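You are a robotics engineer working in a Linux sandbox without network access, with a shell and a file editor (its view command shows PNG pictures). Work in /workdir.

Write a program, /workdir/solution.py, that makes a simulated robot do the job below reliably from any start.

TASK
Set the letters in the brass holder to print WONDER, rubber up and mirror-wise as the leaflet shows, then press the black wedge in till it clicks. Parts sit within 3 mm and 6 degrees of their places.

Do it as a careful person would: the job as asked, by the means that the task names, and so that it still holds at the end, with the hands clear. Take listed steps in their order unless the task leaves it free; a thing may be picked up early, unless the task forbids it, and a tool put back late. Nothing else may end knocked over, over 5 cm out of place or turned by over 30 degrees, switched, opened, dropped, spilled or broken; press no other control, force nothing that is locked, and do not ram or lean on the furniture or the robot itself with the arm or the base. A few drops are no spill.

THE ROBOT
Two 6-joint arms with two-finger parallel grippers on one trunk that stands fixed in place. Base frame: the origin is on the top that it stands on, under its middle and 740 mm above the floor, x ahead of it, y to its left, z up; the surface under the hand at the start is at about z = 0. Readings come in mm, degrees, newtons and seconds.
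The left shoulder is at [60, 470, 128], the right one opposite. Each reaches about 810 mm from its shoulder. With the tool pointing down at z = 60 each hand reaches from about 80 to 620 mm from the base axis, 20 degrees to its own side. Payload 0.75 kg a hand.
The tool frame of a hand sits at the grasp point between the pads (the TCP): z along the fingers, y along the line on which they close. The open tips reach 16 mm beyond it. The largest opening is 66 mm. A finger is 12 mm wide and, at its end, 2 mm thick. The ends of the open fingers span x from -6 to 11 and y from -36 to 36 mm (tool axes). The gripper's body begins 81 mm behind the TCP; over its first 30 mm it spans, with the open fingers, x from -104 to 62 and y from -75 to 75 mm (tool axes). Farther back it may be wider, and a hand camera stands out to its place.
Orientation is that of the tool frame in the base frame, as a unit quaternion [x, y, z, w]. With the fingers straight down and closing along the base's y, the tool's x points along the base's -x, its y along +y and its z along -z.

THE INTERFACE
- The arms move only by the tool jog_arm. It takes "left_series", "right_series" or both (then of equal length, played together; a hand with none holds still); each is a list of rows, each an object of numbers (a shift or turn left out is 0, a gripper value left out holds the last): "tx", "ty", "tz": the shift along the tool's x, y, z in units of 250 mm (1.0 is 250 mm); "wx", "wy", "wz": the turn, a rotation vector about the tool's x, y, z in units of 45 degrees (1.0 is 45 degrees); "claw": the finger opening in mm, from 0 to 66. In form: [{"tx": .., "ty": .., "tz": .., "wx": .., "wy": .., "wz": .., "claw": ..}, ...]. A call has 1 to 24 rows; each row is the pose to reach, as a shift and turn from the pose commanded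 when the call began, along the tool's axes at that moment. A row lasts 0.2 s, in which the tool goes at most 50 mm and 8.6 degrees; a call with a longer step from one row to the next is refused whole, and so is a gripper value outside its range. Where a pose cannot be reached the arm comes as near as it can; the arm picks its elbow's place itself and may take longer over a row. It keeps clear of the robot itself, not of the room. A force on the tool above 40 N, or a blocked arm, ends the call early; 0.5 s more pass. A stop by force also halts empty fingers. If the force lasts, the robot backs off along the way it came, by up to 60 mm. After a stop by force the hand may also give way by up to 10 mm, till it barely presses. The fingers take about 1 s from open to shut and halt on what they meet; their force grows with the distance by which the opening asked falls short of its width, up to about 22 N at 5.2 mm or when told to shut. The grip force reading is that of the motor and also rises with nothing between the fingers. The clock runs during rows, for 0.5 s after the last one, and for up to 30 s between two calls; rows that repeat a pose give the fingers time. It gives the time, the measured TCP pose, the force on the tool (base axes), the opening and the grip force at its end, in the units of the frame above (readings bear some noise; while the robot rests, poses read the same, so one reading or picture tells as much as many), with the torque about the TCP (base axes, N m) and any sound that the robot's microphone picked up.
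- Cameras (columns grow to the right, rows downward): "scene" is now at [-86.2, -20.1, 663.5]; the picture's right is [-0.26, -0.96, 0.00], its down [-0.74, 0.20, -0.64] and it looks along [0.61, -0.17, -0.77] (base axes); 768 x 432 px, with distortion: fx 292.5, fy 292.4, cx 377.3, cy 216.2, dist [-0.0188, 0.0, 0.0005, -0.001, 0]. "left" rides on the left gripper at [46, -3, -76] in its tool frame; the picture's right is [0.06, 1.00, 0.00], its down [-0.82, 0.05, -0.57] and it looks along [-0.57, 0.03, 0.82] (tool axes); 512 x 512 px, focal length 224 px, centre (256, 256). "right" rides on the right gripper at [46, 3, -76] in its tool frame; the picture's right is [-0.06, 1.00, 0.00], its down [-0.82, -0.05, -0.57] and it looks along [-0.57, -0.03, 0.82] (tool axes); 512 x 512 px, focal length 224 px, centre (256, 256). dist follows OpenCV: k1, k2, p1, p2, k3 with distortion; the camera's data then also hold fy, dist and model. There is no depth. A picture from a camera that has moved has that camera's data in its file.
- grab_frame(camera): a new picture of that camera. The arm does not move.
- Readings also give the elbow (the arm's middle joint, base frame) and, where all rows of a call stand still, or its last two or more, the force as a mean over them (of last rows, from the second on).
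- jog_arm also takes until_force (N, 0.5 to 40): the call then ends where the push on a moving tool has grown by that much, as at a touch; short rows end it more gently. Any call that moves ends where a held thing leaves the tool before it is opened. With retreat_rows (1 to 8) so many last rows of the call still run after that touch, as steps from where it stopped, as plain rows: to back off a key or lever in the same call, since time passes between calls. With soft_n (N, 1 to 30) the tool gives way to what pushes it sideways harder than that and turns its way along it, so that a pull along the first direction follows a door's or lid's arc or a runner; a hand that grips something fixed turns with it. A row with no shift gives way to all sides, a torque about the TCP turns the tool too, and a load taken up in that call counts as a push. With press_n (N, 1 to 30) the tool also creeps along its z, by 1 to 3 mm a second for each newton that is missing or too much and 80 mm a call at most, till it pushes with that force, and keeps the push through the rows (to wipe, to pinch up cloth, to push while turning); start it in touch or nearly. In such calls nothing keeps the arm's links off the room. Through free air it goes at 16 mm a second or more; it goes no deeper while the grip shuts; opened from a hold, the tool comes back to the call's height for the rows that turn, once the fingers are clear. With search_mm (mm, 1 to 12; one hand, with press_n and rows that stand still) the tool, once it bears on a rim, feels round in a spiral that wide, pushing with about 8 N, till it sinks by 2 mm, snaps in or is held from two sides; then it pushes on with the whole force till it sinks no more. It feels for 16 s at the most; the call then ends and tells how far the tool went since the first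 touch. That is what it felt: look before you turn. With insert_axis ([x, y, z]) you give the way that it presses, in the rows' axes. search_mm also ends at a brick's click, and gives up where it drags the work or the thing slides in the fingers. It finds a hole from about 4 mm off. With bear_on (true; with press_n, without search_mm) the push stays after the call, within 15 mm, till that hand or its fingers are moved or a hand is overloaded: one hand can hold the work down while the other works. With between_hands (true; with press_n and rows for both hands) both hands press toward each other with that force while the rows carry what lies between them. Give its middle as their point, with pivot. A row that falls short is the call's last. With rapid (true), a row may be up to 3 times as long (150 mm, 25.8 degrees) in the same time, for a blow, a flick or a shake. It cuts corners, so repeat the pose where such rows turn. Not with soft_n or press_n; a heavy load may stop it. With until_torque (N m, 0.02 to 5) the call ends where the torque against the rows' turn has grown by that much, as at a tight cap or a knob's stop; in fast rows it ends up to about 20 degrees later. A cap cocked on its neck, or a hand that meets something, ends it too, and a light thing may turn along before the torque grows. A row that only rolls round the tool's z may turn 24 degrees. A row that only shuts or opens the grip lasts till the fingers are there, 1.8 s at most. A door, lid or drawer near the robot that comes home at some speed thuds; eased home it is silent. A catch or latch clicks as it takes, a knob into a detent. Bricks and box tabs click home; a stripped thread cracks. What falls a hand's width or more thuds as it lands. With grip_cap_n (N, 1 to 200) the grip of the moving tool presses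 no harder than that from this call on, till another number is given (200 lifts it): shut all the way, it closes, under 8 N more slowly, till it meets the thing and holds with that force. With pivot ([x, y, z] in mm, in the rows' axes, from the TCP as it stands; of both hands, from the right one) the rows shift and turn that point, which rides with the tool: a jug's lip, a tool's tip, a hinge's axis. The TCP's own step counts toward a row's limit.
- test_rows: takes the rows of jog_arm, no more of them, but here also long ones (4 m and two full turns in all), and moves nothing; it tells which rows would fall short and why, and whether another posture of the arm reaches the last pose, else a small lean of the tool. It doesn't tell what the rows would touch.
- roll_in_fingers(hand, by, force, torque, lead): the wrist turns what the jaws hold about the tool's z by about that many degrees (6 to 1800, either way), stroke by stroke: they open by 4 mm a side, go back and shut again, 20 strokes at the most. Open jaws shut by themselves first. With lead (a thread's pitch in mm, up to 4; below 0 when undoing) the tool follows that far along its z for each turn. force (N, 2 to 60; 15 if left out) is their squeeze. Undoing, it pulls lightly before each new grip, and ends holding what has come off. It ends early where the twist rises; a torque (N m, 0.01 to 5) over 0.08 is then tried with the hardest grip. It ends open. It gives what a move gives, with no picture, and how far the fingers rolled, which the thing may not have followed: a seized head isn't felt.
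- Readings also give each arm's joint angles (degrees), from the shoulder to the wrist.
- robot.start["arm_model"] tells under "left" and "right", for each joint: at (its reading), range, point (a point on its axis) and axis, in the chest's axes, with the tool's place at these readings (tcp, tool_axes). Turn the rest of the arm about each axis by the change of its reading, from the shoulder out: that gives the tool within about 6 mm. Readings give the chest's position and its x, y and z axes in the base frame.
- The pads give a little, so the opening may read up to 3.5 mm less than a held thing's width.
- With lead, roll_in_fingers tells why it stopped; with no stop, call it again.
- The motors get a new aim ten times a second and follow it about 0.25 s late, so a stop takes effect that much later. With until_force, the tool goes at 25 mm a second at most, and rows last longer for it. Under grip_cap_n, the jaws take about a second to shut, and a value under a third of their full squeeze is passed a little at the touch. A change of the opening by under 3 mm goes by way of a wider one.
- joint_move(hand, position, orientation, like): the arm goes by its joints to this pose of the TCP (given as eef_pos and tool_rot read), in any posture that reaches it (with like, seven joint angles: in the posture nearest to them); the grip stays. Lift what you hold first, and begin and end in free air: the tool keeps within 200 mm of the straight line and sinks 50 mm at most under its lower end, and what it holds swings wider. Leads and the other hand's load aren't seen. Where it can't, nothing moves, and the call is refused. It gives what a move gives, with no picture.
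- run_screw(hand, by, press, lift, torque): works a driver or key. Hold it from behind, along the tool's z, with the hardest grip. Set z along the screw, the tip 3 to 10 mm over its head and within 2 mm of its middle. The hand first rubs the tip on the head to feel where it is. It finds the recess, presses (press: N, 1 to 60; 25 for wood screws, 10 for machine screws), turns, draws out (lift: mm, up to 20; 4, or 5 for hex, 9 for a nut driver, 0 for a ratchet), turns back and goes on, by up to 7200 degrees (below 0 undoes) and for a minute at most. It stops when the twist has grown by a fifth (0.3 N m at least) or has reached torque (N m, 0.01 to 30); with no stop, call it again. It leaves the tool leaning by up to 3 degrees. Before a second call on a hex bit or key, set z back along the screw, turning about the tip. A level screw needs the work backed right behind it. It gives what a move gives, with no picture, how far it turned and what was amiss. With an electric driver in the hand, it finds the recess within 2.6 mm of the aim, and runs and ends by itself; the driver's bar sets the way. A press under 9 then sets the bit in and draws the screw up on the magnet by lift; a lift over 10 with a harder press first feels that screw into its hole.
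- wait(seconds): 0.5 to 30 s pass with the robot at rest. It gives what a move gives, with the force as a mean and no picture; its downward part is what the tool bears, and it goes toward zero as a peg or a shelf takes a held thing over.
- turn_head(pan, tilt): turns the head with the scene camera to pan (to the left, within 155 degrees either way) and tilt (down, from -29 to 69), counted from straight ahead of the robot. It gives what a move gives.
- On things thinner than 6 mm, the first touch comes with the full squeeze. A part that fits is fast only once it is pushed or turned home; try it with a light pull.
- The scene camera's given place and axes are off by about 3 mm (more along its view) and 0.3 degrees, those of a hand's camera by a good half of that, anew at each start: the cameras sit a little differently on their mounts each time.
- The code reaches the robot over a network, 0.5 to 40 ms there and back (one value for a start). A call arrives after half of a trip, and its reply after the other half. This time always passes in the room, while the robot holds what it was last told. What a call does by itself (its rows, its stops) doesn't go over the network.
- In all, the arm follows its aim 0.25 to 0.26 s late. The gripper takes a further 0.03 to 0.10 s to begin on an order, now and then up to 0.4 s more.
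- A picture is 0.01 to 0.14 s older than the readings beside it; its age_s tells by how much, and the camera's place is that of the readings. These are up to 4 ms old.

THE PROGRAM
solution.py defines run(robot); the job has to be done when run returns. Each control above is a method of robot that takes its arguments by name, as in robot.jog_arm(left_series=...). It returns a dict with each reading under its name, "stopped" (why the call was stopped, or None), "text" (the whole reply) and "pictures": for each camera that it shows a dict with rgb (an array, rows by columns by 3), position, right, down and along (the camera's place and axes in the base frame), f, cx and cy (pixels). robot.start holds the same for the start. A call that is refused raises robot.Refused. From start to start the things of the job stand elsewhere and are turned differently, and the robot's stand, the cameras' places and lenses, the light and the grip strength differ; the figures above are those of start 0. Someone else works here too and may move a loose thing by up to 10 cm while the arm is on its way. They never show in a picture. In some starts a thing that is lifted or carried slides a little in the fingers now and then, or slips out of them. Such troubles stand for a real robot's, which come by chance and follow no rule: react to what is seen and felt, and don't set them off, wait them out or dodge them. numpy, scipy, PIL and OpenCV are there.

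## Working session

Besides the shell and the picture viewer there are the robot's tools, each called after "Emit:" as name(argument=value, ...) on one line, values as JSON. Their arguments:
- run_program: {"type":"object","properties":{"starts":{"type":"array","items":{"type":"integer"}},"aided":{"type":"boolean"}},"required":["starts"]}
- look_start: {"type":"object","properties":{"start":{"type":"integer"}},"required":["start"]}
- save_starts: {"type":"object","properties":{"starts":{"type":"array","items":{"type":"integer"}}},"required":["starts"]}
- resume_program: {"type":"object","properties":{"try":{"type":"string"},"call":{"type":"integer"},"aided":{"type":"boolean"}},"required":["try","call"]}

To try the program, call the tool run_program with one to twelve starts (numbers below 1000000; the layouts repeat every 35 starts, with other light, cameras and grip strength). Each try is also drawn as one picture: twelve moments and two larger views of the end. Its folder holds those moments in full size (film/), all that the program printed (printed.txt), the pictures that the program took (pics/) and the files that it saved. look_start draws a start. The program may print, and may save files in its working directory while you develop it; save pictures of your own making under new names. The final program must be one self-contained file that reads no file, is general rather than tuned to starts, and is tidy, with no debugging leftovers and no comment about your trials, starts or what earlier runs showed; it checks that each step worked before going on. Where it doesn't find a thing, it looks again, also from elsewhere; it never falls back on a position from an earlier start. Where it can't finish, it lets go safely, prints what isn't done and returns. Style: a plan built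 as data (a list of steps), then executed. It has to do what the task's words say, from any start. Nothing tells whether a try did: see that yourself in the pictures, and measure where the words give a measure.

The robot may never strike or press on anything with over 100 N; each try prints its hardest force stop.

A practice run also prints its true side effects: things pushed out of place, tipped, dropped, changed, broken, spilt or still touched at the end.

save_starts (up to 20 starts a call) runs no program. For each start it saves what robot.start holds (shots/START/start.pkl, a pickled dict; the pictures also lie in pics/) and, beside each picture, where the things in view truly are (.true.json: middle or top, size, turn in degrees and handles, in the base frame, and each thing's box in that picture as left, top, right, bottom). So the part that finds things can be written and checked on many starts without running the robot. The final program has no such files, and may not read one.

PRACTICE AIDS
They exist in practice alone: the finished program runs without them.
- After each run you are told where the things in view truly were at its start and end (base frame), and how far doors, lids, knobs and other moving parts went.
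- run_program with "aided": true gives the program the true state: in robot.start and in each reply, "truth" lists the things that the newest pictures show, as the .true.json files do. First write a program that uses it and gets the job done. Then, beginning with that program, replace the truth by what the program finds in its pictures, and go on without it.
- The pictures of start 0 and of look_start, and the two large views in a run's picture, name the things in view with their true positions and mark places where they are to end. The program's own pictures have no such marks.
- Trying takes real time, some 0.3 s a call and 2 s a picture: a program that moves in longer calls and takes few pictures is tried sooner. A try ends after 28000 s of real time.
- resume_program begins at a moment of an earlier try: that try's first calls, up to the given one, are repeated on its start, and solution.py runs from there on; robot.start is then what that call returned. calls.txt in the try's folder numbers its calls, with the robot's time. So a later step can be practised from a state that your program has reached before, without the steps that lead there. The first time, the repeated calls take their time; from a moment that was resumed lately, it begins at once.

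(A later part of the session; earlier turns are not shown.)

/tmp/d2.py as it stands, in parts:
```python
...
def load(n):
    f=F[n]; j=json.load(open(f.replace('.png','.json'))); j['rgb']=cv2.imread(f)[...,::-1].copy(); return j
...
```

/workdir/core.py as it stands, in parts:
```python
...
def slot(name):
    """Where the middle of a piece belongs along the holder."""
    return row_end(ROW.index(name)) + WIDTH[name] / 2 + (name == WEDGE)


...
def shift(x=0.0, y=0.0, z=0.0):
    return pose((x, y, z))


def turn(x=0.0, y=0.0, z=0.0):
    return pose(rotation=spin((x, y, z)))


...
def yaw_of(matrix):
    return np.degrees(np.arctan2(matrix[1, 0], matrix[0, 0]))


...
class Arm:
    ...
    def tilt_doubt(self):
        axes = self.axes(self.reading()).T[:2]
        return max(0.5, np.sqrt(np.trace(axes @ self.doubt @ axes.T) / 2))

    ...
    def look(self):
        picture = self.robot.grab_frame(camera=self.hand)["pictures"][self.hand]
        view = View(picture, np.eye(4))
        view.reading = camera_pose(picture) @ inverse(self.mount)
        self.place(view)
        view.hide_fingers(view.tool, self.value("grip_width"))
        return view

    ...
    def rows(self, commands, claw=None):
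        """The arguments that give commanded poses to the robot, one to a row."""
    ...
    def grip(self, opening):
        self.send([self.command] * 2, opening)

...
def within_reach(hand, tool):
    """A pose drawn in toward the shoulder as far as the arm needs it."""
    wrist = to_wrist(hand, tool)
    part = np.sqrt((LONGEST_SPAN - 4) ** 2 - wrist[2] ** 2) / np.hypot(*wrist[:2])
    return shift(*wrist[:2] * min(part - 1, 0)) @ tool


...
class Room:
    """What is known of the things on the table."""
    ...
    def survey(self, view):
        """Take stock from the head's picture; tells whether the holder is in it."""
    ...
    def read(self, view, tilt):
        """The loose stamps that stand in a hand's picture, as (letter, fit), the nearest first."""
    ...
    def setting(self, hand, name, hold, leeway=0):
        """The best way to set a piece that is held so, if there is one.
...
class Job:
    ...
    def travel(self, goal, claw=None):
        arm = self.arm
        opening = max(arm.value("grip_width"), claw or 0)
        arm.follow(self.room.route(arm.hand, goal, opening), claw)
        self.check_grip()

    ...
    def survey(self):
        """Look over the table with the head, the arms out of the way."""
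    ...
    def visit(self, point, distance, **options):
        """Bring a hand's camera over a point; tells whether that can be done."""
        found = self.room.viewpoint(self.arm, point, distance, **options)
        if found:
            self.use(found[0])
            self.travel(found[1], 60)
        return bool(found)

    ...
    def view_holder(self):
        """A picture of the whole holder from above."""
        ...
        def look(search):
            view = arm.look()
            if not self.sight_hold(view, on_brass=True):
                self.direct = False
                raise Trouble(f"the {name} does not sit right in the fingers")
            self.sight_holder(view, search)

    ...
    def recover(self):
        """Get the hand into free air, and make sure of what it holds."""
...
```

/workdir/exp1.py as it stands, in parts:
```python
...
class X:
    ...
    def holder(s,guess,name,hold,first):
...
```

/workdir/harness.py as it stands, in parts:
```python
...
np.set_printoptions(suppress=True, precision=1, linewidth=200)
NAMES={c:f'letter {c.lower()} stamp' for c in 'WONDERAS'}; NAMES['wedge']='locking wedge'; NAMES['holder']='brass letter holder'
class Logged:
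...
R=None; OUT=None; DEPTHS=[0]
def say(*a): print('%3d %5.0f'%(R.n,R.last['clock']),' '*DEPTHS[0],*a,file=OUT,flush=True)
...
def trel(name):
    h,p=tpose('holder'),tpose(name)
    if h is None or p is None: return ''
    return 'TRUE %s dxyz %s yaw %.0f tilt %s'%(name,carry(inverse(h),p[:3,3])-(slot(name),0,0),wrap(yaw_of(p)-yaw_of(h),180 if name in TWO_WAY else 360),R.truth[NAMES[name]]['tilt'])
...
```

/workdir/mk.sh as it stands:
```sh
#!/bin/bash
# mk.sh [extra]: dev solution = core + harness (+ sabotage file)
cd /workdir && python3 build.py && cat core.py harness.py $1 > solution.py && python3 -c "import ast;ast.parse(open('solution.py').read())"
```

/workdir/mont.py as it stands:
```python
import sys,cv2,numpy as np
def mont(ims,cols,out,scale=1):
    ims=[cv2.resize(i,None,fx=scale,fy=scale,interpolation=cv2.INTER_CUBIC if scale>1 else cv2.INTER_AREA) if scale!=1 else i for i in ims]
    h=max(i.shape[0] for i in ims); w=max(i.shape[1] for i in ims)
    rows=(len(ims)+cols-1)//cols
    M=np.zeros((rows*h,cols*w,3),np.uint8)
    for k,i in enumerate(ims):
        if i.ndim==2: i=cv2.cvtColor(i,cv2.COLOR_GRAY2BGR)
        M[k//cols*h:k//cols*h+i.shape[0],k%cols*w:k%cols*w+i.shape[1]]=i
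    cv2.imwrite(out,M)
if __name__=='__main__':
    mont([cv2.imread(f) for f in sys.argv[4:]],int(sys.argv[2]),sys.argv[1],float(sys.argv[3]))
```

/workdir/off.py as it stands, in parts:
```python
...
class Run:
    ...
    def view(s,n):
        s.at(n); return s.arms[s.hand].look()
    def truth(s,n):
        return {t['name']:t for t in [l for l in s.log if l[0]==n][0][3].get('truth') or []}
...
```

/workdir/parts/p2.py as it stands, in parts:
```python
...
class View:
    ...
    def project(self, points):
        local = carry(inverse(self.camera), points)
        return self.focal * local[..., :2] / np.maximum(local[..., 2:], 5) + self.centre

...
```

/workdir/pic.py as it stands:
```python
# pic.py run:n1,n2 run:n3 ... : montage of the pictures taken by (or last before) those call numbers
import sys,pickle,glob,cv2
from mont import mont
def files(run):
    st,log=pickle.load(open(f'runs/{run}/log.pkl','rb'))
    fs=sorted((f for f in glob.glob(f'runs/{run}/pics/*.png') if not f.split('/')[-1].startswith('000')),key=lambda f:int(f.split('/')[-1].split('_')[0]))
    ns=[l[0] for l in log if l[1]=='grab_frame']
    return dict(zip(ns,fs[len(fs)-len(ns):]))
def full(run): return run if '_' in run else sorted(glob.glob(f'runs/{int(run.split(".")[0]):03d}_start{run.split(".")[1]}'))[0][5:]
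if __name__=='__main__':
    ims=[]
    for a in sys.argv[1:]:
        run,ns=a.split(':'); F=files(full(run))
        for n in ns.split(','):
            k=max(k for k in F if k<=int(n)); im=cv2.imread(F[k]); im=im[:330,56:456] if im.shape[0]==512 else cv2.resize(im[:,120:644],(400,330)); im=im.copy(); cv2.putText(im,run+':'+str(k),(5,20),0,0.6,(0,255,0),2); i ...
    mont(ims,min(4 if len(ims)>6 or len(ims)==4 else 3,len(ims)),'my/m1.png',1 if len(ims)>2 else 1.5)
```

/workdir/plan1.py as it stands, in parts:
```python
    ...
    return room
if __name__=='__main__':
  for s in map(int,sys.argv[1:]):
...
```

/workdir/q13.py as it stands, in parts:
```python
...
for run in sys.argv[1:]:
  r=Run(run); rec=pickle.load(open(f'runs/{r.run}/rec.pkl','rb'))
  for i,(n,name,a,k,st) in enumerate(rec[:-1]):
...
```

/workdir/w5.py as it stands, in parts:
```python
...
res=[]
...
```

View /workdir/my/m1.png

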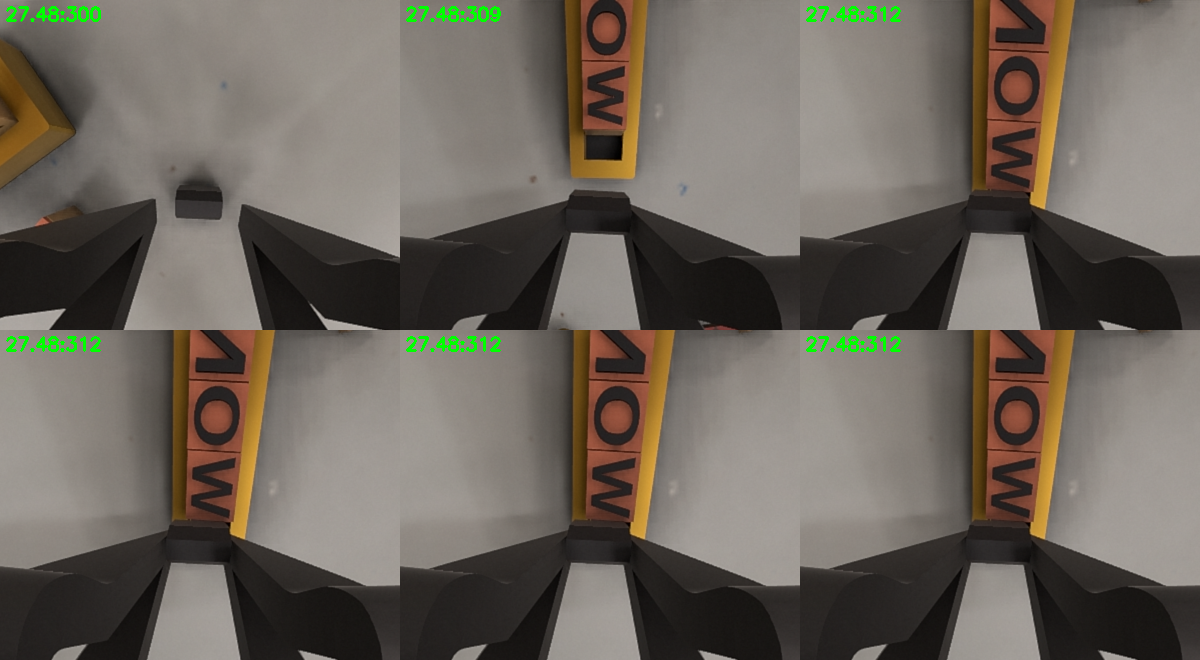

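```bash
cd /workdir; cat > slips.py <<'E'
import glob,pickle,sys,numpy as np,re
np.set_printoptions(suppress=True,precision=0,linewidth=200)
tot=0
for d in sorted(glob.glob('runs/0*_start*')):
    if int(d[5:8])<int(sys.argv[1]): continue
    try: st,log=pickle.load(open(d+'/log.pkl','rb')); L=open(d+'/res.txt').read().splitlines()
    except Exception: continue
    tot+=1
    for h in ('left','right'):
        w=66; t0=None
        for i,(n,name,k,out) in enumerate(log):
            if h+'_grip_width' not in out: continue
            w2=out[h+'_grip_width']; rows=k.get(h+'_series')
            if rows and rows[-1].get('claw')==0: t0=out['clock']; p0=np.array(out[h+'_eef_pos']); nm=n
            if w>8 and w2<8 and t0 and nm!=n or (w>8 and 'left the tool' in str(out.get('stopped')) and rows and w2>=8):
                name=[l for l in L if re.match(r' *\d+ +\d+ +pick [A-Zw]',l) and int(l.split()[0])<=n][-1].split()[-1]
                full='locking wedge' if name=='wedge' else f'letter {name.lower()} stamp'
                T=[t for l in log[i:i+60] for t in l[3].get('truth') or [] if t['name']==full and l[1]=='grab_frame']
                print(d[5:],n,name,'t since grip %.1f'%(out['clock']-t0),'calls',n-nm,'rows',len(rows or []),str(out.get('stopped'))[:18],'pos',np.array(out[h+'_eef_pos']),'dist %.0f'%np.linalg.norm(p0-out[h+'_eef_pos']),'->',T and (T[0]['centre'],T[0]['tilt']))
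            w=w2
print(tot)
E
python3 slips.py 15
```

```text
017_start3 117 N t since grip 21.2 calls 14 rows 13 None pos [ 392. -472.  230.] dist 332 -> ([386.0, -449.0, 16.0], 0)
018_start21 204 W t since grip 11.0 calls 4 rows 20 stopped in row 19  pos [406. -88. 107.] dist 119 -> ([328.0, -304.0, 14.0], 90)
018_start5 353 wedge t since grip 5.0 calls 3 rows 10 stopped in row 10  pos [233.  88.  94.] dist 197 -> ([280.0, -10.0, 14.0], 0)
018_start6 1270 O t since grip 2.4 calls 1 rows 9 None pos [ 256. -120.   94.] dist 62 -> []
019_start15 280 O t since grip 2.3 calls 1 rows 9 None pos [ 316. -192.   92.] dist 61 -> ([324.0, -232.0, 11.0], 90)
019_start16 145 D t since grip 2.2 calls 1 rows 8 None pos [ 203. -364.   89.] dist 60 -> ([200.0, -371.0, 16.0], 0)
022_start14 223 wedge t since grip 28.9 calls 23 rows 5 stopped in row 1 ( pos [ 286. -121.   82.] dist 54 -> ([294.0, -119.0, 14.0], 0)
022_start14 239 wedge t since grip 4.7 calls 3 rows 9 None pos [ 269. -293.   94.] dist 188 -> ([291.0, -245.0, 14.0], 0)
022_start24 132 O t since grip 5.4 calls 3 rows 17 stopped in row 14  pos [ 361. -255.   97.] dist 123 -> ([345.0, -297.0, 16.0], 0)
022_start31 149 O t since grip 2.5 calls 1 rows 9 stopped in row 9 ( pos [ 367. -284.   92.] dist 62 -> ([364.0, -287.0, 16.0], 0)
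024_start29 45 R t since grip 16.2 calls 5 rows 20 stopped in row 20  pos [416.  64.  95.] dist 171 -> ([347.0, 162.0, 8.0], 90)
024_start29 306 W t since grip 2.8 calls 1 rows 9 stopped in row 9 ( pos [ 315. -117.   87.] dist 60 -> ([285.0, -149.0, 11.0], 90)
025_start36 25 R t since grip 2.8 calls 1 rows 9 stopped in row 9 ( pos [395. -77.  94.] dist 62 -> ([399.0, -76.0, 16.0], 0)
026_start51 475 W t since grip 2.2 calls 1 rows 9 stopped in row 9 ( pos [293. -85.  89.] dist 60 -> ([294.0, -93.0, 16.0], 0)
026_start53 154 D t since grip 2.3 calls 1 rows 9 None pos [ 225. -166.   89.] dist 60 -> ([207.0, -170.0, 9.0], 90)
026_start79 1025 wedge t since grip 6.0 calls 5 rows 6 stopped in row 6 ( pos [ 293. -153.   38.] dist 43 -> ([255.0, -171.0, 11.0], 90)
027_start48 229 wedge t since grip 4.7 calls 3 rows 8 stopped in row 8 ( pos [358. 100.  96.] dist 174 -> ([281.0, 57.0, 7.0], 90)
027_start48 352 wedge t since grip 2.5 calls 3 rows 1 stopped in row 1 ( pos [349.  81.  57.] dist 2 -> ([348.0, 65.0, 25.0], 180)
027_start48 181 W t since grip 5.2 calls 3 rows 18 stopped in row 13  pos [ 246. -138.   98.] dist 104 -> ([224.0, -165.0, 16.0], 0)
027_start51 279 N t since grip 6.0 calls 4 rows 13 None pos [ 294. -132.   84.] dist 302 -> ([261.0, -148.0, 16.0], 0)
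027_start79 317 N t since grip 6.9 calls 7 rows 20 None pos [ 176. -326.   92.] dist 221 -> ([189.0, -322.0, 30.0], 51)
79
```

```bash
cd /workdir; cp -r parts my/parts_ctx9a
cat > sab_collect.py <<'E'

def sabotage(R):
    import random
    rnd=random.Random(int(R.start['left_eef_pos'][0]*10+R.start['right_eef_pos'][1]*100))
    ins=Job.insert; victim=rnd.choice(['R','E','E','D','D','N','O'])
    def insert(j,setting):
        if j.held!=victim: return ins(j,setting)
        arm,room=j.arm,j.room; name=j.held
        x=rnd.uniform(max(-60,slot(name)-45),min(60,slot(name)+45)); y=rnd.uniform(-16,16)
        goal=room.holder@shift(x,y,rnd.uniform(58,70))@turn(z=rnd.uniform(-20,20))@setting.facing@j.hold
        j.travel(within_reach(arm.hand,goal)); arm.grip(40); arm.grip(40); arm.grip(0)
        say('DROP',name,'%.0f %.0f'%(x,y)); j.recover(); j.survey()
        def rec(v):
            r=room; REC.append((R.n,'stray',(name,),{},dict(camera=v.camera,tool=v.tool,holder=r.holder,row=list(r.row),slack=r.slack,pieces=dict(r.pieces),tilt=j.arm.tilt_doubt())))
            say('VIEW',trel(name))
        try: rec(j.view_holder())
        except Trouble as t: say('!!',t)
        t=R.truth[NAMES[name]]['centre']
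        for h in (0,90,180,270):
            if j.visit(np.array(t),150,headings=[yaw_of(room.holder)+h]): rec(j.arm.look())
        raise SystemExit
    Job.insert=insert
_run2=run
def run(robot):
    try: _run2(robot)
    except SystemExit: pass
E
./mk.sh sab_collect.py; cat > w10.py <<'E'
from off import *
r=Run('27.48'); ims=[]
for n in sorted(r.F):
    if 236<n<301:
        v=r.view(n); T=r.truth(n).get('locking wedge')
        if not T: continue
        c=np.int32(v.project(np.array(T['centre']))); 
        if not (30<c[0]<482 and 30<c[1]<480): continue
        x0,y0=np.clip(c-60,0,392)
        im=cv2.resize(np.uint8(np.clip(v.rgb[y0:y0+120,x0:x0+120,::-1]*1.7,0,255)),None,fx=2.5,fy=2.5,interpolation=cv2.INTER_CUBIC)
        cv2.putText(im,f'{n} {T["tilt"]}',(5,20),0,0.6,(255,0,0),2); ims.append(im)
mont(ims,5,'my/m1.png',1); print(T)
E
python3 w10.py
```

```text
None
```

View /workdir/my/m1.png

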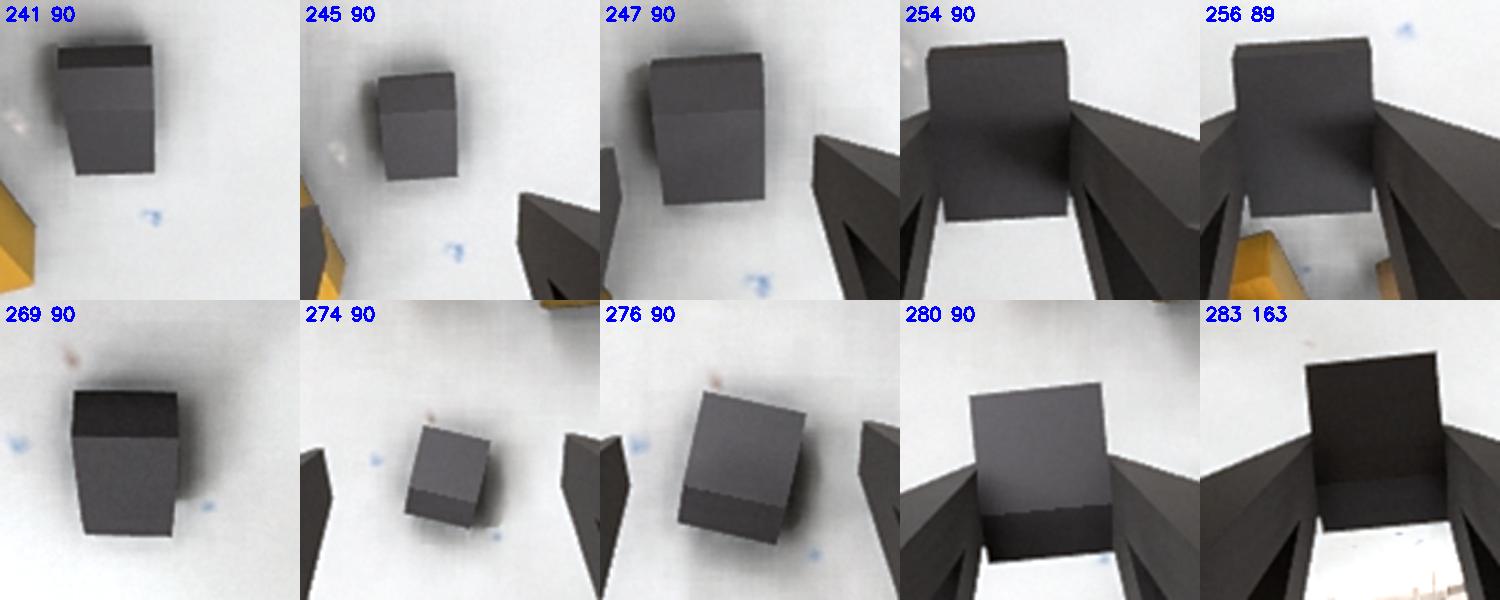

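Emit:
run_program(starts=[1,2,3,4,8,10,11,12,14,17,19,20], aided=true)

```text
start 1: the program ran to its end; ended at 236 s after 156 calls; force stops 0; side effects: none; picture: runs/028_start1/film.png
truly, at the start (base frame, mm): brass letter holder middle [299.0, -206.0, 12.0], turned -153.0 degrees; letter r stamp middle [399.0, -77.0, 16.0], turned -17.0 degrees; letter e stamp middle [356.0, 132.0, 16.0], turned 19.0 degrees; letter d stamp middle [165.0, -225.0, 16.0], turned -144.0 degrees; letter n stamp middle [244.0, -400.0, 16.0], turned -80.0 degrees; letter o stamp middle [291.0, -360.0, 16.0], turned -122.0 degrees; letter w stamp middle [242.0, -121.0, 16.0], turned 170.0 degrees; locking wedge middle [319.0, 14.0, 14.0], turned 15.0 degrees; shrine column middle [423.0, 395.0, 69.0], turned -90.0 degrees; shrine column middle [423.0, 335.0, 69.0], turned -90.0 degrees; letter s stamp middle [338.0, -410.0, 16.0], turned -90.0 degrees; shrine plinth middle [318.0, 545.0, 10.0], turned -90.0 degrees; column stand middle [423.0, 365.0, 10.0], turned -90.0 degrees; leaflet middle [626.0, 545.0, 133.0], turned -90.0 degrees; shrine roof middle [298.0, 320.0, 22.0], turned -90.0 degrees; brass finial middle [413.0, 270.0, 15.0], turned -90.0 degrees
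truly, at the end (base frame, mm): brass letter holder middle [299.0, -206.0, 12.0], turned -153.0 degrees; letter r stamp middle [351.0, -179.0, 27.0], turned -152.0 degrees; letter e stamp middle [337.0, -186.0, 27.0], turned -152.0 degrees; letter d stamp middle [322.0, -194.0, 27.0], turned -151.0 degrees; letter n stamp middle [312.0, -248.0, 10.0], turned 155.0 degrees; letter o stamp middle [291.0, -360.0, 16.0], turned -122.0 degrees; letter w stamp middle [242.0, -121.0, 16.0], turned 170.0 degrees; locking wedge middle [319.0, 14.0, 14.0], turned 15.0 degrees; shrine column middle [423.0, 395.0, 69.0], turned -90.0 degrees; letter s stamp middle [338.0, -410.0, 16.0], turned -90.0 degrees; letter a stamp middle [268.0, -20.0, 16.0], turned -90.0 degrees; shrine column middle [423.0, 335.0, 69.0], turned -90.0 degrees; shrine plinth middle [318.0, 545.0, 10.0], turned -90.0 degrees; column stand middle [423.0, 365.0, 10.0], turned -90.0 degrees; leaflet middle [626.0, 545.0, 133.0], turned -90.0 degrees; shrine roof middle [298.0, 320.0, 22.0], turned -90.0 degrees
Trying to set the D: the D is not where it was.
calls 156 clock 236.0 cpu 9

start 2: the program ran to its end; ended at 228 s after 148 calls; force stops 0; side effects: none; picture: runs/028_start2/film.png
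truly, at the start (base frame, mm): brass letter holder middle [298.0, -189.0, 12.0], turned -82.0 degrees; letter r stamp middle [424.0, -357.0, 16.0], turned 88.0 degrees; letter e stamp middle [448.0, -74.0, 16.0], turned -31.0 degrees; letter d stamp middle [396.0, -93.0, 16.0], turned -177.0 degrees; letter n stamp middle [265.0, -359.0, 16.0], turned -176.0 degrees; letter o stamp middle [345.0, -60.0, 16.0], turned -23.0 degrees; letter w stamp middle [93.0, -111.0, 16.0], turned 70.0 degrees; locking wedge middle [181.0, -51.0, 14.0], turned -1.0 degrees; shrine column middle [423.0, 395.0, 69.0], turned -90.0 degrees; shrine column middle [423.0, 335.0, 69.0], turned -90.0 degrees; letter s stamp middle [338.0, -410.0, 16.0], turned -90.0 degrees; shrine plinth middle [318.0, 545.0, 10.0], turned -90.0 degrees; column stand middle [423.0, 365.0, 10.0], turned -90.0 degrees; leaflet middle [627.0, 545.0, 133.0], turned -90.0 degrees; shrine roof middle [298.0, 320.0, 22.0], turned -90.0 degrees; brass finial middle [413.0, 270.0, 15.0], turned -90.0 degrees
truly, at the end (base frame, mm): brass letter holder middle [298.0, -189.0, 12.0], turned -82.0 degrees; letter r stamp middle [289.0, -131.0, 27.0], turned -82.0 degrees; letter e stamp middle [291.0, -147.0, 27.0], turned -82.0 degrees; letter d stamp middle [294.0, -163.0, 27.0], turned -82.0 degrees; letter n stamp middle [297.0, -182.0, 27.0], turned 98.0 degrees; letter o stamp middle [301.0, -231.0, 29.0], turned 98.0 degrees; letter w stamp middle [93.0, -111.0, 16.0], turned 70.0 degrees; locking wedge middle [181.0, -51.0, 14.0], turned -1.0 degrees; letter s stamp middle [338.0, -410.0, 16.0], turned -90.0 degrees; shrine column middle [423.0, 395.0, 69.0], turned -90.0 degrees; letter a stamp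 middle [268.0, -20.0, 16.0], turned -90.0 degrees; shrine column middle [423.0, 335.0, 69.0], turned -90.0 degrees; shrine plinth middle [318.0, 545.0, 10.0], turned -90.0 degrees; column stand middle [423.0, 365.0, 10.0], turned -90.0 degrees; leaflet middle [627.0, 545.0, 133.0], turned -90.0 degrees; shrine roof middle [298.0, 320.0, 22.0], turned -90.0 degrees
calls 148 clock 227.8 cpu 11

start 3: the program ran to its end; ended at 148 s after 98 calls; force stops 0; side effects: none; picture: runs/028_start3/film.png
truly, at the start (base frame, mm): brass letter holder middle [265.0, -253.0, 12.0], turned -111.0 degrees; letter r stamp middle [373.0, -453.0, 16.0], turned 107.0 degrees; letter e stamp middle [408.0, -151.0, 16.0], turned -3.0 degrees; letter d stamp middle [385.0, -69.0, 16.0], turned 125.0 degrees; letter n stamp middle [463.0, -214.0, 16.0], turned -39.0 degrees; letter o stamp middle [301.0, -129.0, 16.0], turned -125.0 degrees; letter w stamp middle [431.0, -65.0, 16.0], turned 173.0 degrees; locking wedge middle [363.0, -238.0, 14.0], turned 48.0 degrees; shrine column middle [423.0, 395.0, 69.0], turned -90.0 degrees; shrine column middle [423.0, 335.0, 69.0], turned -90.0 degrees; shrine plinth middle [318.0, 545.0, 10.0], turned -90.0 degrees; column stand middle [423.0, 365.0, 10.0], turned -90.0 degrees; leaflet middle [626.0, 545.0, 133.0], turned -90.0 degrees; shrine roof middle [298.0, 320.0, 22.0], turned -90.0 degrees; brass finial middle [413.0, 270.0, 15.0], turned -90.0 degrees; letter s stamp middle [338.0, -410.0, 16.0], turned -90.0 degrees
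truly, at the end (base frame, mm): brass letter holder middle [265.0, -253.0, 12.0], turned -111.0 degrees; letter r stamp middle [286.0, -198.0, 27.0], turned -111.0 degrees; letter e stamp middle [280.0, -214.0, 27.0], turned -111.0 degrees; letter d stamp middle [239.0, -211.0, 9.0], turned 69.0 degrees; letter n stamp middle [463.0, -214.0, 16.0], turned -39.0 degrees; letter o stamp middle [301.0, -129.0, 16.0], turned -125.0 degrees; letter w stamp middle [431.0, -65.0, 16.0], turned 173.0 degrees; shrine column middle [423.0, 395.0, 69.0], turned -90.0 degrees; shrine column middle [423.0, 335.0, 69.0], turned -90.0 degrees; letter a stamp middle [268.0, -20.0, 16.0], turned -90.0 degrees; shrine plinth middle [318.0, 545.0, 10.0], turned -90.0 degrees; column stand middle [423.0, 365.0, 10.0], turned -90.0 degrees; letter s stamp middle [338.0, -410.0, 16.0], turned -90.0 degrees; leaflet middle [626.0, 545.0, 133.0], turned -90.0 degrees; shrine roof middle [298.0, 320.0, 22.0], turned -90.0 degrees; brass finial middle [413.0, 270.0, 15.0], turned -90.0 degrees
calls 98 clock 148.1 cpu 5

start 4: the program ran to its end; ended at 251 s after 171 calls; force stops 0; side effects: none; picture: runs/028_start4/film.png
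truly, at the start (base frame, mm): brass letter holder middle [253.0, -241.0, 12.0], turned 169.0 degrees; letter r stamp middle [452.0, -135.0, 16.0], turned -163.0 degrees; letter e stamp middle [444.0, -234.0, 16.0], turned -78.0 degrees; letter d stamp middle [407.0, -78.0, 16.0], turned 22.0 degrees; letter n stamp middle [318.0, -334.0, 16.0], turned 27.0 degrees; letter o stamp middle [343.0, -109.0, 16.0], turned 58.0 degrees; letter w stamp middle [323.0, 42.0, 16.0], turned -32.0 degrees; locking wedge middle [430.0, -308.0, 14.0], turned -169.0 degrees; shrine column middle [423.0, 395.0, 69.0], turned -90.0 degrees; shrine column middle [423.0, 335.0, 69.0], turned -90.0 degrees; letter s stamp middle [338.0, -410.0, 16.0], turned -90.0 degrees; shrine plinth middle [318.0, 545.0, 10.0], turned -90.0 degrees; column stand middle [423.0, 365.0, 10.0], turned -90.0 degrees; leaflet middle [626.0, 545.0, 133.0], turned -90.0 degrees; shrine roof middle [298.0, 320.0, 22.0], turned -90.0 degrees; brass finial middle [413.0, 270.0, 15.0], turned -90.0 degrees
truly, at the end (base frame, mm): brass letter holder middle [257.0, -233.0, 12.0], turned 171.0 degrees; letter r stamp middle [315.0, -242.0, 27.0], turned 171.0 degrees; letter e stamp middle [300.0, -240.0, 27.0], turned 171.0 degrees; letter d stamp middle [283.0, -237.0, 27.0], turned 171.0 degrees; letter n stamp middle [265.0, -234.0, 27.0], turned 171.0 degrees; letter o stamp middle [318.0, -330.0, 11.0], turned -149.0 degrees; letter w stamp middle [323.0, 42.0, 16.0], turned -32.0 degrees; locking wedge middle [430.0, -308.0, 14.0], turned -169.0 degrees; letter s stamp middle [338.0, -410.0, 16.0], turned -90.0 degrees; shrine column middle [423.0, 395.0, 69.0], turned -90.0 degrees; shrine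 column middle [423.0, 335.0, 69.0], turned -90.0 degrees; shrine plinth middle [318.0, 545.0, 10.0], turned -90.0 degrees; column stand middle [423.0, 365.0, 10.0], turned -90.0 degrees; leaflet middle [603.0, -211.0, 133.0], turned -90.0 degrees; letter a stamp middle [268.0, -20.0, 16.0], turned -90.0 degrees; leaflet middle [626.0, 545.0, 133.0], turned -90.0 degrees
calls 171 clock 250.9 cpu 8

start 8: the program ran to its end; ended at 213 s after 123 calls; force stops 0; side effects: none; picture: runs/028_start8/film.png
truly, at the start (base frame, mm): brass letter holder middle [128.0, -22.0, 12.0], turned 67.0 degrees; letter r stamp middle [277.0, -191.0, 16.0], turned 106.0 degrees; letter e stamp middle [429.0, -356.0, 16.0], turned 146.0 degrees; letter d stamp middle [472.0, -131.0, 16.0], turned -135.0 degrees; letter n stamp middle [251.0, -268.0, 16.0], turned -120.0 degrees; letter o stamp middle [413.0, -249.0, 16.0], turned -110.0 degrees; letter w stamp middle [488.0, -286.0, 16.0], turned 16.0 degrees; locking wedge middle [452.0, 29.0, 14.0], turned 165.0 degrees; shrine column middle [423.0, 345.0, 69.0], turned -90.0 degrees; shrine plinth middle [318.0, 495.0, 10.0], turned -90.0 degrees; shrine column middle [423.0, 285.0, 69.0], turned -90.0 degrees; column stand middle [423.0, 315.0, 10.0], turned -90.0 degrees; leaflet middle [627.0, 495.0, 133.0], turned -90.0 degrees; shrine roof middle [298.0, 270.0, 22.0], turned -90.0 degrees; letter s stamp middle [338.0, -460.0, 16.0], turned -90.0 degrees; brass finial middle [413.0, 220.0, 15.0], turned -90.0 degrees
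truly, at the end (base frame, mm): brass letter holder middle [128.0, -23.0, 12.0], turned 67.0 degrees; letter r stamp middle [105.0, -77.0, 27.0], turned 67.0 degrees; letter e stamp middle [111.0, -62.0, 27.0], turned 67.0 degrees; letter d stamp middle [118.0, -47.0, 27.0], turned 67.0 degrees; letter n stamp middle [133.0, -6.0, 29.0], turned -113.0 degrees; letter o stamp middle [413.0, -249.0, 16.0], turned -110.0 degrees; letter w stamp middle [488.0, -286.0, 16.0], turned 16.0 degrees; locking wedge middle [452.0, 29.0, 14.0], turned 165.0 degrees; letter a stamp middle [268.0, -70.0, 16.0], turned -90.0 degrees; shrine column middle [423.0, 345.0, 69.0], turned -90.0 degrees; shrine plinth middle [318.0, 495.0, 10.0], turned -90.0 degrees; shrine column middle [423.0, 285.0, 69.0], turned -90.0 degrees; column stand middle [423.0, 315.0, 10.0], turned -90.0 degrees; leaflet middle [627.0, 495.0, 133.0], turned -90.0 degrees; shrine roof middle [298.0, 270.0, 22.0], turned -90.0 degrees; brass finial middle [413.0, 220.0, 15.0], turned -90.0 degrees
calls 123 clock 213.1 cpu 8

start 10: the program ran to its end; ended at 180 s after 126 calls; force stops 0; side effects: none; picture: runs/028_start10/film.png
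truly, at the start (base frame, mm): brass letter holder middle [197.0, -296.0, 12.0], turned -56.0 degrees; letter r stamp middle [320.0, -320.0, 16.0], turned -26.0 degrees; letter e stamp middle [327.0, -137.0, 16.0], turned -35.0 degrees; letter d stamp middle [282.0, -9.0, 16.0], turned -163.0 degrees; letter n stamp middle [288.0, -231.0, 16.0], turned 49.0 degrees; letter o stamp middle [190.0, -174.0, 16.0], turned -100.0 degrees; letter w stamp middle [338.0, 80.0, 16.0], turned 175.0 degrees; locking wedge middle [259.0, -119.0, 14.0], turned 59.0 degrees; shrine column middle [373.0, 395.0, 69.0], turned -90.0 degrees; shrine column middle [373.0, 335.0, 69.0], turned -90.0 degrees; letter s stamp middle [288.0, -410.0, 16.0], turned -90.0 degrees; leaflet middle [577.0, 545.0, 133.0], turned -90.0 degrees; column stand middle [373.0, 365.0, 10.0], turned -90.0 degrees; shrine plinth middle [268.0, 545.0, 10.0], turned -90.0 degrees; brass finial middle [363.0, 270.0, 15.0], turned -90.0 degrees; shrine roof middle [248.0, 320.0, 22.0], turned -90.0 degrees
truly, at the end (base frame, mm): brass letter holder middle [197.0, -296.0, 12.0], turned -56.0 degrees; letter r stamp middle [164.0, -247.0, 27.0], turned -56.0 degrees; letter e stamp middle [173.0, -260.0, 27.0], turned -56.0 degrees; letter d stamp middle [182.0, -274.0, 27.0], turned -56.0 degrees; letter n stamp middle [134.0, -287.0, 10.0], turned 33.0 degrees; letter o stamp middle [190.0, -174.0, 16.0], turned -100.0 degrees; letter w stamp middle [338.0, 80.0, 16.0], turned 175.0 degrees; locking wedge middle [259.0, -119.0, 14.0], turned 59.0 degrees; shrine column middle [373.0, 395.0, 69.0], turned -90.0 degrees; shrine column middle [373.0, 335.0, 69.0], turned -90.0 degrees; leaflet middle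 [577.0, 545.0, 133.0], turned -90.0 degrees; column stand middle [373.0, 365.0, 10.0], turned -90.0 degrees; letter a stamp middle [218.0, -20.0, 16.0], turned -90.0 degrees; shrine plinth middle [268.0, 545.0, 10.0], turned -90.0 degrees; brass finial middle [363.0, 270.0, 15.0], turned -90.0 degrees; shrine roof middle [248.0, 320.0, 22.0], turned -90.0 degrees
calls 126 clock 179.7 cpu 8

start 11: the program ran to its end; ended at 144 s after 91 calls; force stops 0; side effects: none; picture: runs/028_start11/film.png
truly, at the start (base frame, mm): brass letter holder middle [294.0, -161.0, 12.0], turned 76.0 degrees; letter r stamp middle [431.0, -183.0, 16.0], turned -101.0 degrees; letter e stamp middle [307.0, -276.0, 16.0], turned 33.0 degrees; letter d stamp middle [158.0, -191.0, 16.0], turned -91.0 degrees; letter n stamp middle [402.0, -326.0, 16.0], turned -77.0 degrees; letter o stamp middle [387.0, -109.0, 16.0], turned 36.0 degrees; letter w stamp middle [461.0, 56.0, 16.0], turned 167.0 degrees; locking wedge middle [384.0, 73.0, 14.0], turned 36.0 degrees; letter a stamp middle [268.0, -20.0, 16.0], turned -90.0 degrees; letter s stamp middle [338.0, -410.0, 16.0], turned -90.0 degrees; brass finial middle [413.0, 220.0, 15.0], turned -90.0 degrees; brass finial middle [413.0, 270.0, 15.0], turned -90.0 degrees; leaflet middle [605.0, -177.0, 133.0], turned -90.0 degrees; shrine roof middle [298.0, 320.0, 22.0], turned -90.0 degrees; plum paint tub middle [678.0, -495.0, 23.0], turned -105.0 degrees; shrine column middle [423.0, 335.0, 69.0], turned -90.0 degrees
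truly, at the end (base frame, mm): brass letter holder middle [294.0, -161.0, 12.0], turned 76.0 degrees; letter r stamp middle [280.0, -218.0, 27.0], turned 76.0 degrees; letter e stamp middle [284.0, -202.0, 27.0], turned 75.0 degrees; letter d stamp middle [363.0, -121.0, 11.0], turned 21.0 degrees; letter n stamp middle [402.0, -326.0, 16.0], turned -77.0 degrees; letter o stamp middle [387.0, -109.0, 16.0], turned 36.0 degrees; letter w stamp middle [461.0, 56.0, 16.0], turned 167.0 degrees; locking wedge middle [384.0, 73.0, 14.0], turned 36.0 degrees; shrine column middle [423.0, 395.0, 69.0], turned -90.0 degrees; letter a stamp middle [268.0, -20.0, 16.0], turned -90.0 degrees; leaflet middle [605.0, -177.0, 133.0], turned -90.0 degrees; shrine column middle [423.0, 335.0, 69.0], turned -90.0 degrees; shrine plinth middle [318.0, 545.0, 10.0], turned -90.0 degrees; column stand middle [423.0, 365.0, 10.0], turned -90.0 degrees; leaflet middle [627.0, 545.0, 133.0], turned -90.0 degrees; shrine roof middle [298.0, 320.0, 22.0], turned -90.0 degrees
calls 91 clock 143.7 cpu 5

start 12: the program ran to its end; ended at 115 s after 71 calls; force stops 0; side effects: none; picture: runs/028_start12/film.png
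truly, at the start (base frame, mm): brass letter holder middle [369.0, -83.0, 12.0], turned -10.0 degrees; letter r stamp middle [428.0, -255.0, 16.0], turned 160.0 degrees; letter e stamp middle [168.0, -256.0, 16.0], turned 56.0 degrees; letter d stamp middle [353.0, -6.0, 16.0], turned 3.0 degrees; letter n stamp middle [436.0, -303.0, 16.0], turned 98.0 degrees; letter o stamp middle [249.0, -199.0, 16.0], turned -173.0 degrees; letter w stamp middle [379.0, 35.0, 16.0], turned -88.0 degrees; locking wedge middle [264.0, -437.0, 14.0], turned 143.0 degrees; letter a stamp middle [268.0, -20.0, 16.0], turned -90.0 degrees; brass finial middle [413.0, 220.0, 15.0], turned -90.0 degrees; letter s stamp middle [338.0, -410.0, 16.0], turned -90.0 degrees; brass finial middle [413.0, 270.0, 15.0], turned -90.0 degrees; shrine column middle [423.0, 335.0, 69.0], turned -90.0 degrees; leaflet middle [608.0, -187.0, 133.0], turned -91.0 degrees; shrine roof middle [298.0, 320.0, 22.0], turned -90.0 degrees; moss paint tub middle [678.0, 105.0, 23.0], turned -90.0 degrees
truly, at the end (base frame, mm): brass letter holder middle [369.0, -83.0, 12.0], turned -10.0 degrees; letter r stamp middle [312.0, -72.0, 27.0], turned -11.0 degrees; letter e stamp middle [394.0, -145.0, 8.0], turned -22.0 degrees; letter d stamp middle [353.0, -6.0, 16.0], turned 3.0 degrees; letter n stamp middle [436.0, -303.0, 16.0], turned 98.0 degrees; letter o stamp middle [249.0, -199.0, 16.0], turned -173.0 degrees; letter w stamp middle [379.0, 35.0, 16.0], turned -88.0 degrees; locking wedge middle [264.0, -437.0, 14.0], turned 143.0 degrees; shrine column middle [423.0, 395.0, 69.0], turned -90.0 degrees; letter a stamp middle [268.0, -20.0, 16.0], turned -90.0 degrees; leaflet middle [608.0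, -187.0, 133.0], turned -91.0 degrees; shrine column middle [423.0, 335.0, 69.0], turned -90.0 degrees; shrine plinth middle [318.0, 545.0, 10.0], turned -90.0 degrees; column stand middle [423.0, 365.0, 10.0], turned -90.0 degrees; letter s stamp middle [338.0, -410.0, 16.0], turned -90.0 degrees; leaflet middle [627.0, 545.0, 133.0], turned -90.0 degrees
calls 71 clock 114.9 cpu 4

start 14: the program ran to its end; ended at 114 s after 69 calls; force stops 0; side effects: none; picture: runs/028_start14/film.png
truly, at the start (base frame, mm): brass letter holder middle [252.0, -298.0, 12.0], turned 1.0 degrees; letter r stamp middle [138.0, -238.0, 16.0], turned -11.0 degrees; letter e stamp middle [125.0, -97.0, 16.0], turned 147.0 degrees; letter d stamp middle [122.0, -28.0, 16.0], turned 58.0 degrees; letter n stamp middle [398.0, -336.0, 16.0], turned 109.0 degrees; letter o stamp middle [333.0, -230.0, 16.0], turned -38.0 degrees; letter w stamp middle [332.0, -134.0, 16.0], turned -168.0 degrees; locking wedge middle [261.0, -131.0, 14.0], turned -47.0 degrees; shrine column middle [373.0, 345.0, 69.0], turned -90.0 degrees; leaflet middle [577.0, 495.0, 133.0], turned -90.0 degrees; letter s stamp middle [288.0, -460.0, 16.0], turned -90.0 degrees; shrine column middle [373.0, 285.0, 69.0], turned -90.0 degrees; shrine plinth middle [268.0, 495.0, 10.0], turned -90.0 degrees; column stand middle [373.0, 315.0, 10.0], turned -90.0 degrees; brass finial middle [363.0, 220.0, 15.0], turned -90.0 degrees; shrine roof middle [248.0, 270.0, 22.0], turned -90.0 degrees
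truly, at the end (base frame, mm): brass letter holder middle [250.0, -298.0, 12.0], turned 1.0 degrees; letter r stamp middle [192.0, -299.0, 27.0], turned 1.0 degrees; letter e stamp middle [234.0, -299.0, 22.0], turned -89.0 degrees; letter d stamp middle [122.0, -28.0, 16.0], turned 58.0 degrees; letter n stamp middle [398.0, -336.0, 16.0], turned 109.0 degrees; letter o stamp middle [333.0, -230.0, 16.0], turned -38.0 degrees; letter w stamp middle [332.0, -134.0, 16.0], turned -168.0 degrees; locking wedge middle [261.0, -131.0, 14.0], turned -47.0 degrees; letter s stamp middle [288.0, -460.0, 16.0], turned -90.0 degrees; shrine column middle [373.0, 345.0, 69.0], turned -90.0 degrees; leaflet middle [577.0, 495.0, 133.0], turned -90.0 degrees; letter a stamp middle [218.0, -70.0, 16.0], turned -90.0 degrees; shrine column middle [373.0, 285.0, 69.0], turned -90.0 degrees; shrine plinth middle [268.0, 495.0, 10.0], turned -90.0 degrees; column stand middle [373.0, 315.0, 10.0], turned -90.0 degrees; leaflet middle [573.0, -253.0, 133.0], turned -92.0 degrees
calls 69 clock 114.3 cpu 4

start 17: the program ran to its end; ended at 128 s after 103 calls; force stops 0; side effects: none; picture: runs/028_start17/film.png
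truly, at the start (base frame, mm): brass letter holder middle [281.0, -120.0, 12.0], turned 1.0 degrees; letter r stamp middle [169.0, -328.0, 16.0], turned 180.0 degrees; letter e stamp middle [473.0, -170.0, 16.0], turned 161.0 degrees; letter d stamp middle [395.0, -153.0, 16.0], turned -70.0 degrees; letter n stamp middle [416.0, -304.0, 16.0], turned -128.0 degrees; letter o stamp middle [203.0, -178.0, 16.0], turned -167.0 degrees; letter w stamp middle [221.0, -47.0, 16.0], turned 13.0 degrees; locking wedge middle [378.0, 23.0, 14.0], turned 143.0 degrees; letter a stamp middle [268.0, -20.0, 16.0], turned -90.0 degrees; letter s stamp middle [338.0, -410.0, 16.0], turned -90.0 degrees; brass finial middle [413.0, 220.0, 15.0], turned -90.0 degrees; brass finial middle [413.0, 270.0, 15.0], turned -90.0 degrees; shrine roof middle [298.0, 320.0, 22.0], turned -90.0 degrees; shrine column middle [423.0, 335.0, 69.0], turned -90.0 degrees; leaflet middle [629.0, -165.0, 133.0], turned -89.0 degrees; column stand middle [423.0, 365.0, 10.0], turned -90.0 degrees
truly, at the end (base frame, mm): brass letter holder middle [281.0, -120.0, 12.0], turned 1.0 degrees; letter r stamp middle [262.0, -83.0, 8.0], turned 160.0 degrees; letter e stamp middle [473.0, -170.0, 16.0], turned 161.0 degrees; letter d stamp middle [395.0, -153.0, 16.0], turned -70.0 degrees; letter o stamp middle [203.0, -178.0, 16.0], turned -167.0 degrees; letter w stamp middle [221.0, -47.0, 16.0], turned 13.0 degrees; locking wedge middle [378.0, 23.0, 14.0], turned 143.0 degrees; letter a stamp middle [268.0, -20.0, 16.0], turned -90.0 degrees; shrine column middle [423.0, 395.0, 69.0], turned -90.0 degrees; shrine column middle [423.0, 335.0, 69.0], turned -90.0 degrees; shrine plinth middle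 [318.0, 545.0, 10.0], turned -90.0 degrees; column stand middle [423.0, 365.0, 10.0], turned -90.0 degrees; leaflet middle [626.0, 545.0, 133.0], turned -90.0 degrees; shrine roof middle [298.0, 320.0, 22.0], turned -90.0 degrees; brass finial middle [413.0, 270.0, 15.0], turned -90.0 degrees; letter s stamp middle [338.0, -410.0, 16.0], turned -90.0 degrees
Trying to set the R: stopped in row 14 (right hand): the held thing left the tool; the commanded pose is now the measured one.
calls 103 clock 127.7 cpu 8

start 19: the program ran to its end; ended at 130 s after 79 calls; force stops 0; side effects: none; picture: runs/028_start19/film.png
truly, at the start (base frame, mm): brass letter holder middle [401.0, -328.0, 12.0], turned 80.0 degrees; letter r stamp middle [207.0, -259.0, 16.0], turned 3.0 degrees; letter e stamp middle [435.0, -61.0, 16.0], turned 31.0 degrees; letter d stamp middle [234.0, -107.0, 16.0], turned 15.0 degrees; letter n stamp middle [426.0, -121.0, 16.0], turned -52.0 degrees; letter o stamp middle [296.0, -125.0, 16.0], turned 111.0 degrees; letter w stamp middle [387.0, 20.0, 16.0], turned -164.0 degrees; locking wedge middle [395.0, -479.0, 14.0], turned -34.0 degrees; letter a stamp middle [268.0, -20.0, 16.0], turned -90.0 degrees; letter s stamp middle [338.0, -410.0, 16.0], turned -90.0 degrees; brass finial middle [413.0, 220.0, 15.0], turned -90.0 degrees; brass finial middle [413.0, 270.0, 15.0], turned -90.0 degrees; shrine roof middle [298.0, 320.0, 22.0], turned -90.0 degrees; shrine column middle [423.0, 335.0, 69.0], turned -90.0 degrees; leaflet middle [619.0, -212.0, 133.0], turned -90.0 degrees; column stand middle [423.0, 365.0, 10.0], turned -90.0 degrees
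truly, at the end (base frame, mm): brass letter holder middle [401.0, -328.0, 12.0], turned 80.0 degrees; letter r stamp middle [391.0, -386.0, 27.0], turned 80.0 degrees; letter e stamp middle [338.0, -346.0, 11.0], turned 79.0 degrees; letter d stamp middle [234.0, -107.0, 16.0], turned 15.0 degrees; letter n stamp middle [426.0, -121.0, 16.0], turned -52.0 degrees; letter o stamp middle [296.0, -125.0, 16.0], turned 111.0 degrees; letter w stamp middle [387.0, 20.0, 16.0], turned -164.0 degrees; locking wedge middle [395.0, -479.0, 14.0], turned -34.0 degrees; letter s stamp middle [338.0, -410.0, 16.0], turned -90.0 degrees; shrine column middle [423.0, 395.0, 69.0], turned -90.0 degrees; shrine column middle [423.0, 335.0, 69.0], turned -90.0 degrees; column stand middle [423.0, 365.0, 10.0], turned -90.0 degrees; shrine plinth middle [318.0, 545.0, 10.0], turned -90.0 degrees; leaflet middle [619.0, -212.0, 133.0], turned -90.0 degrees; leaflet middle [627.0, 545.0, 133.0], turned -90.0 degrees; shrine roof middle [298.0, 320.0, 22.0], turned -90.0 degrees
calls 79 clock 130.3 cpu 5

start 20: the program ran to its end; ended at 120 s after 74 calls; force stops 0; side effects: none; picture: runs/028_start20/film.png
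truly, at the start (base frame, mm): brass letter holder middle [398.0, -228.0, 12.0], turned 116.0 degrees; letter r stamp middle [57.0, -279.0, 16.0], turned 70.0 degrees; letter e stamp middle [326.0, -16.0, 16.0], turned -86.0 degrees; letter d stamp middle [238.0, 127.0, 16.0], turned 89.0 degrees; letter n stamp middle [89.0, -169.0, 16.0], turned 145.0 degrees; letter o stamp middle [230.0, -137.0, 16.0], turned -1.0 degrees; letter w stamp middle [201.0, 86.0, 16.0], turned -76.0 degrees; locking wedge middle [241.0, 41.0, 14.0], turned -176.0 degrees; letter a stamp middle [218.0, -20.0, 16.0], turned -90.0 degrees; brass finial middle [363.0, 220.0, 15.0], turned -90.0 degrees; letter s stamp middle [288.0, -410.0, 16.0], turned -90.0 degrees; brass finial middle [363.0, 270.0, 15.0], turned -90.0 degrees; shrine column middle [373.0, 335.0, 69.0], turned -90.0 degrees; leaflet middle [580.0, -236.0, 133.0], turned -89.0 degrees; shrine roof middle [248.0, 320.0, 22.0], turned -90.0 degrees; moss paint tub middle [628.0, 105.0, 23.0], turned -90.0 degrees
truly, at the end (base frame, mm): brass letter holder middle [398.0, -228.0, 12.0], turned 116.0 degrees; letter r stamp middle [424.0, -281.0, 27.0], turned 116.0 degrees; letter e stamp middle [410.0, -248.0, 24.0], turned 27.0 degrees; letter d stamp middle [238.0, 127.0, 16.0], turned 89.0 degrees; letter n stamp middle [89.0, -169.0, 16.0], turned 145.0 degrees; letter o stamp middle [230.0, -137.0, 16.0], turned -1.0 degrees; letter w stamp middle [201.0, 86.0, 16.0], turned -76.0 degrees; locking wedge middle [241.0, 41.0, 14.0], turned -176.0 degrees; leaflet middle [580.0, -236.0, 133.0], turned -89.0 degrees; shrine column middle [373.0, 395.0, 69.0], turned -90.0 degrees; shrine column middle [373.0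, 335.0, 69.0], turned -90.0 degrees; leaflet middle [577.0, 545.0, 133.0], turned -90.0 degrees; letter s stamp middle [288.0, -410.0, 16.0], turned -90.0 degrees; column stand middle [373.0, 365.0, 10.0], turned -90.0 degrees; shrine plinth middle [268.0, 545.0, 10.0], turned -90.0 degrees; brass finial middle [363.0, 270.0, 15.0], turned -90.0 degrees
calls 74 clock 119.7 cpu 4
```

```bash
cd /workdir; grep -h "DROP\|VIEW\|!!" runs/028_start*/res.txt | cut -c1-110 | awk '/DROP/{print; getline; print}'; cat > s1.py <<'E'
from off import *
NAMES={c:f'letter {c.lower()} stamp' for c in 'WONDERAS'}; NAMES['wedge']='locking wedge'
def recs(run):
    r=Run(run); rec=pickle.load(open(f'runs/{r.run}/rec.pkl','rb'))
    for n,name,a,k,st in rec:
        if name=='stray':
            n=max(m for m in r.F if m<=n)
            v=r.view(n); v.camera=st['camera']; v.tool=st['tool']; room=Room(r.arms); room.holder=st['holder']; room.row=st['row']; room.slack=st['slack']; room.pieces=st['pieces']
            yield r,n,v,room,a[0],r.truth(n).get(NAMES[a[0]])
if __name__=='__main__':
  ims=[]
  for run in sys.argv[1:]:
    for r,n,v,room,name,T in recs(run):
        c=np.int32(v.project(np.array(T['centre']))); x0,y0=np.clip(c-60,0,392)
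        im=cv2.resize(np.uint8(np.clip(v.rgb[y0:y0+120,x0:x0+120,::-1]*1.3,0,255)),None,fx=2.5,fy=2.5,interpolation=cv2.INTER_CUBIC)
        cv2.putText(im,f'{run} {n} {T["tilt"]}',(5,20),0,0.6,(255,0,0),2); ims.append(im)
    while len(ims)%5: ims.append(im*0)
  mont(ims,5,'my/m1.png',1)
E
python3 s1.py 28.2 28.8 28.14 28.20
```

```text
142   206  DROP N -33 8
147   214  VIEW TRUE N dxyz [15.2 43.3  0. ] yaw -52 tilt 90
112   153  DROP N -4 7
117   162  VIEW TRUE N dxyz [-34.9 -47.2   0. ] yaw 89 tilt 90
 77   114  DROP D -39 -11
 82   124  VIEW TRUE D dxyz [ 82.1 -57.3   0. ] yaw -55 tilt 90
 57    85  DROP E 1 1
 62    95  VIEW TRUE E dxyz [ 78.4 -56.7   0. ] yaw -12 tilt 90
 54    84  DROP E -49 -10
 60    94  VIEW TRUE E dxyz [27.  -0.7 11. ] yaw -90 tilt 90
 88    95  DROP R -37 -0
 94   108  VIEW TRUE R dxyz [40.2 37.3  0. ] yaw 159 tilt 90
 65   103  DROP E -32 -1
 70   110  VIEW TRUE E dxyz [14.4 58.9  0. ] yaw -1 tilt 90
135   204  DROP O 37 8
140   212  VIEW TRUE O dxyz [29.1 -2.9 11. ] yaw 0 tilt 52
 60    92  DROP E -52 5
 65    99  VIEW TRUE E dxyz [19.8 -2.  11. ] yaw -89 tilt 90
 85   125  DROP D -12 3
 90   133  VIEW TRUE D dxyz [ -3.3 -39.3   0. ] yaw -180 tilt 90
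156   219  DROP O -3 15
162   230  VIEW TRUE O dxyz [-88.3  86.3   0. ] yaw 40 tilt 90
105   173  DROP N 19 -9
112   186  VIEW TRUE N dxyz [25.4  2.  12. ] yaw 0 tilt 56
```

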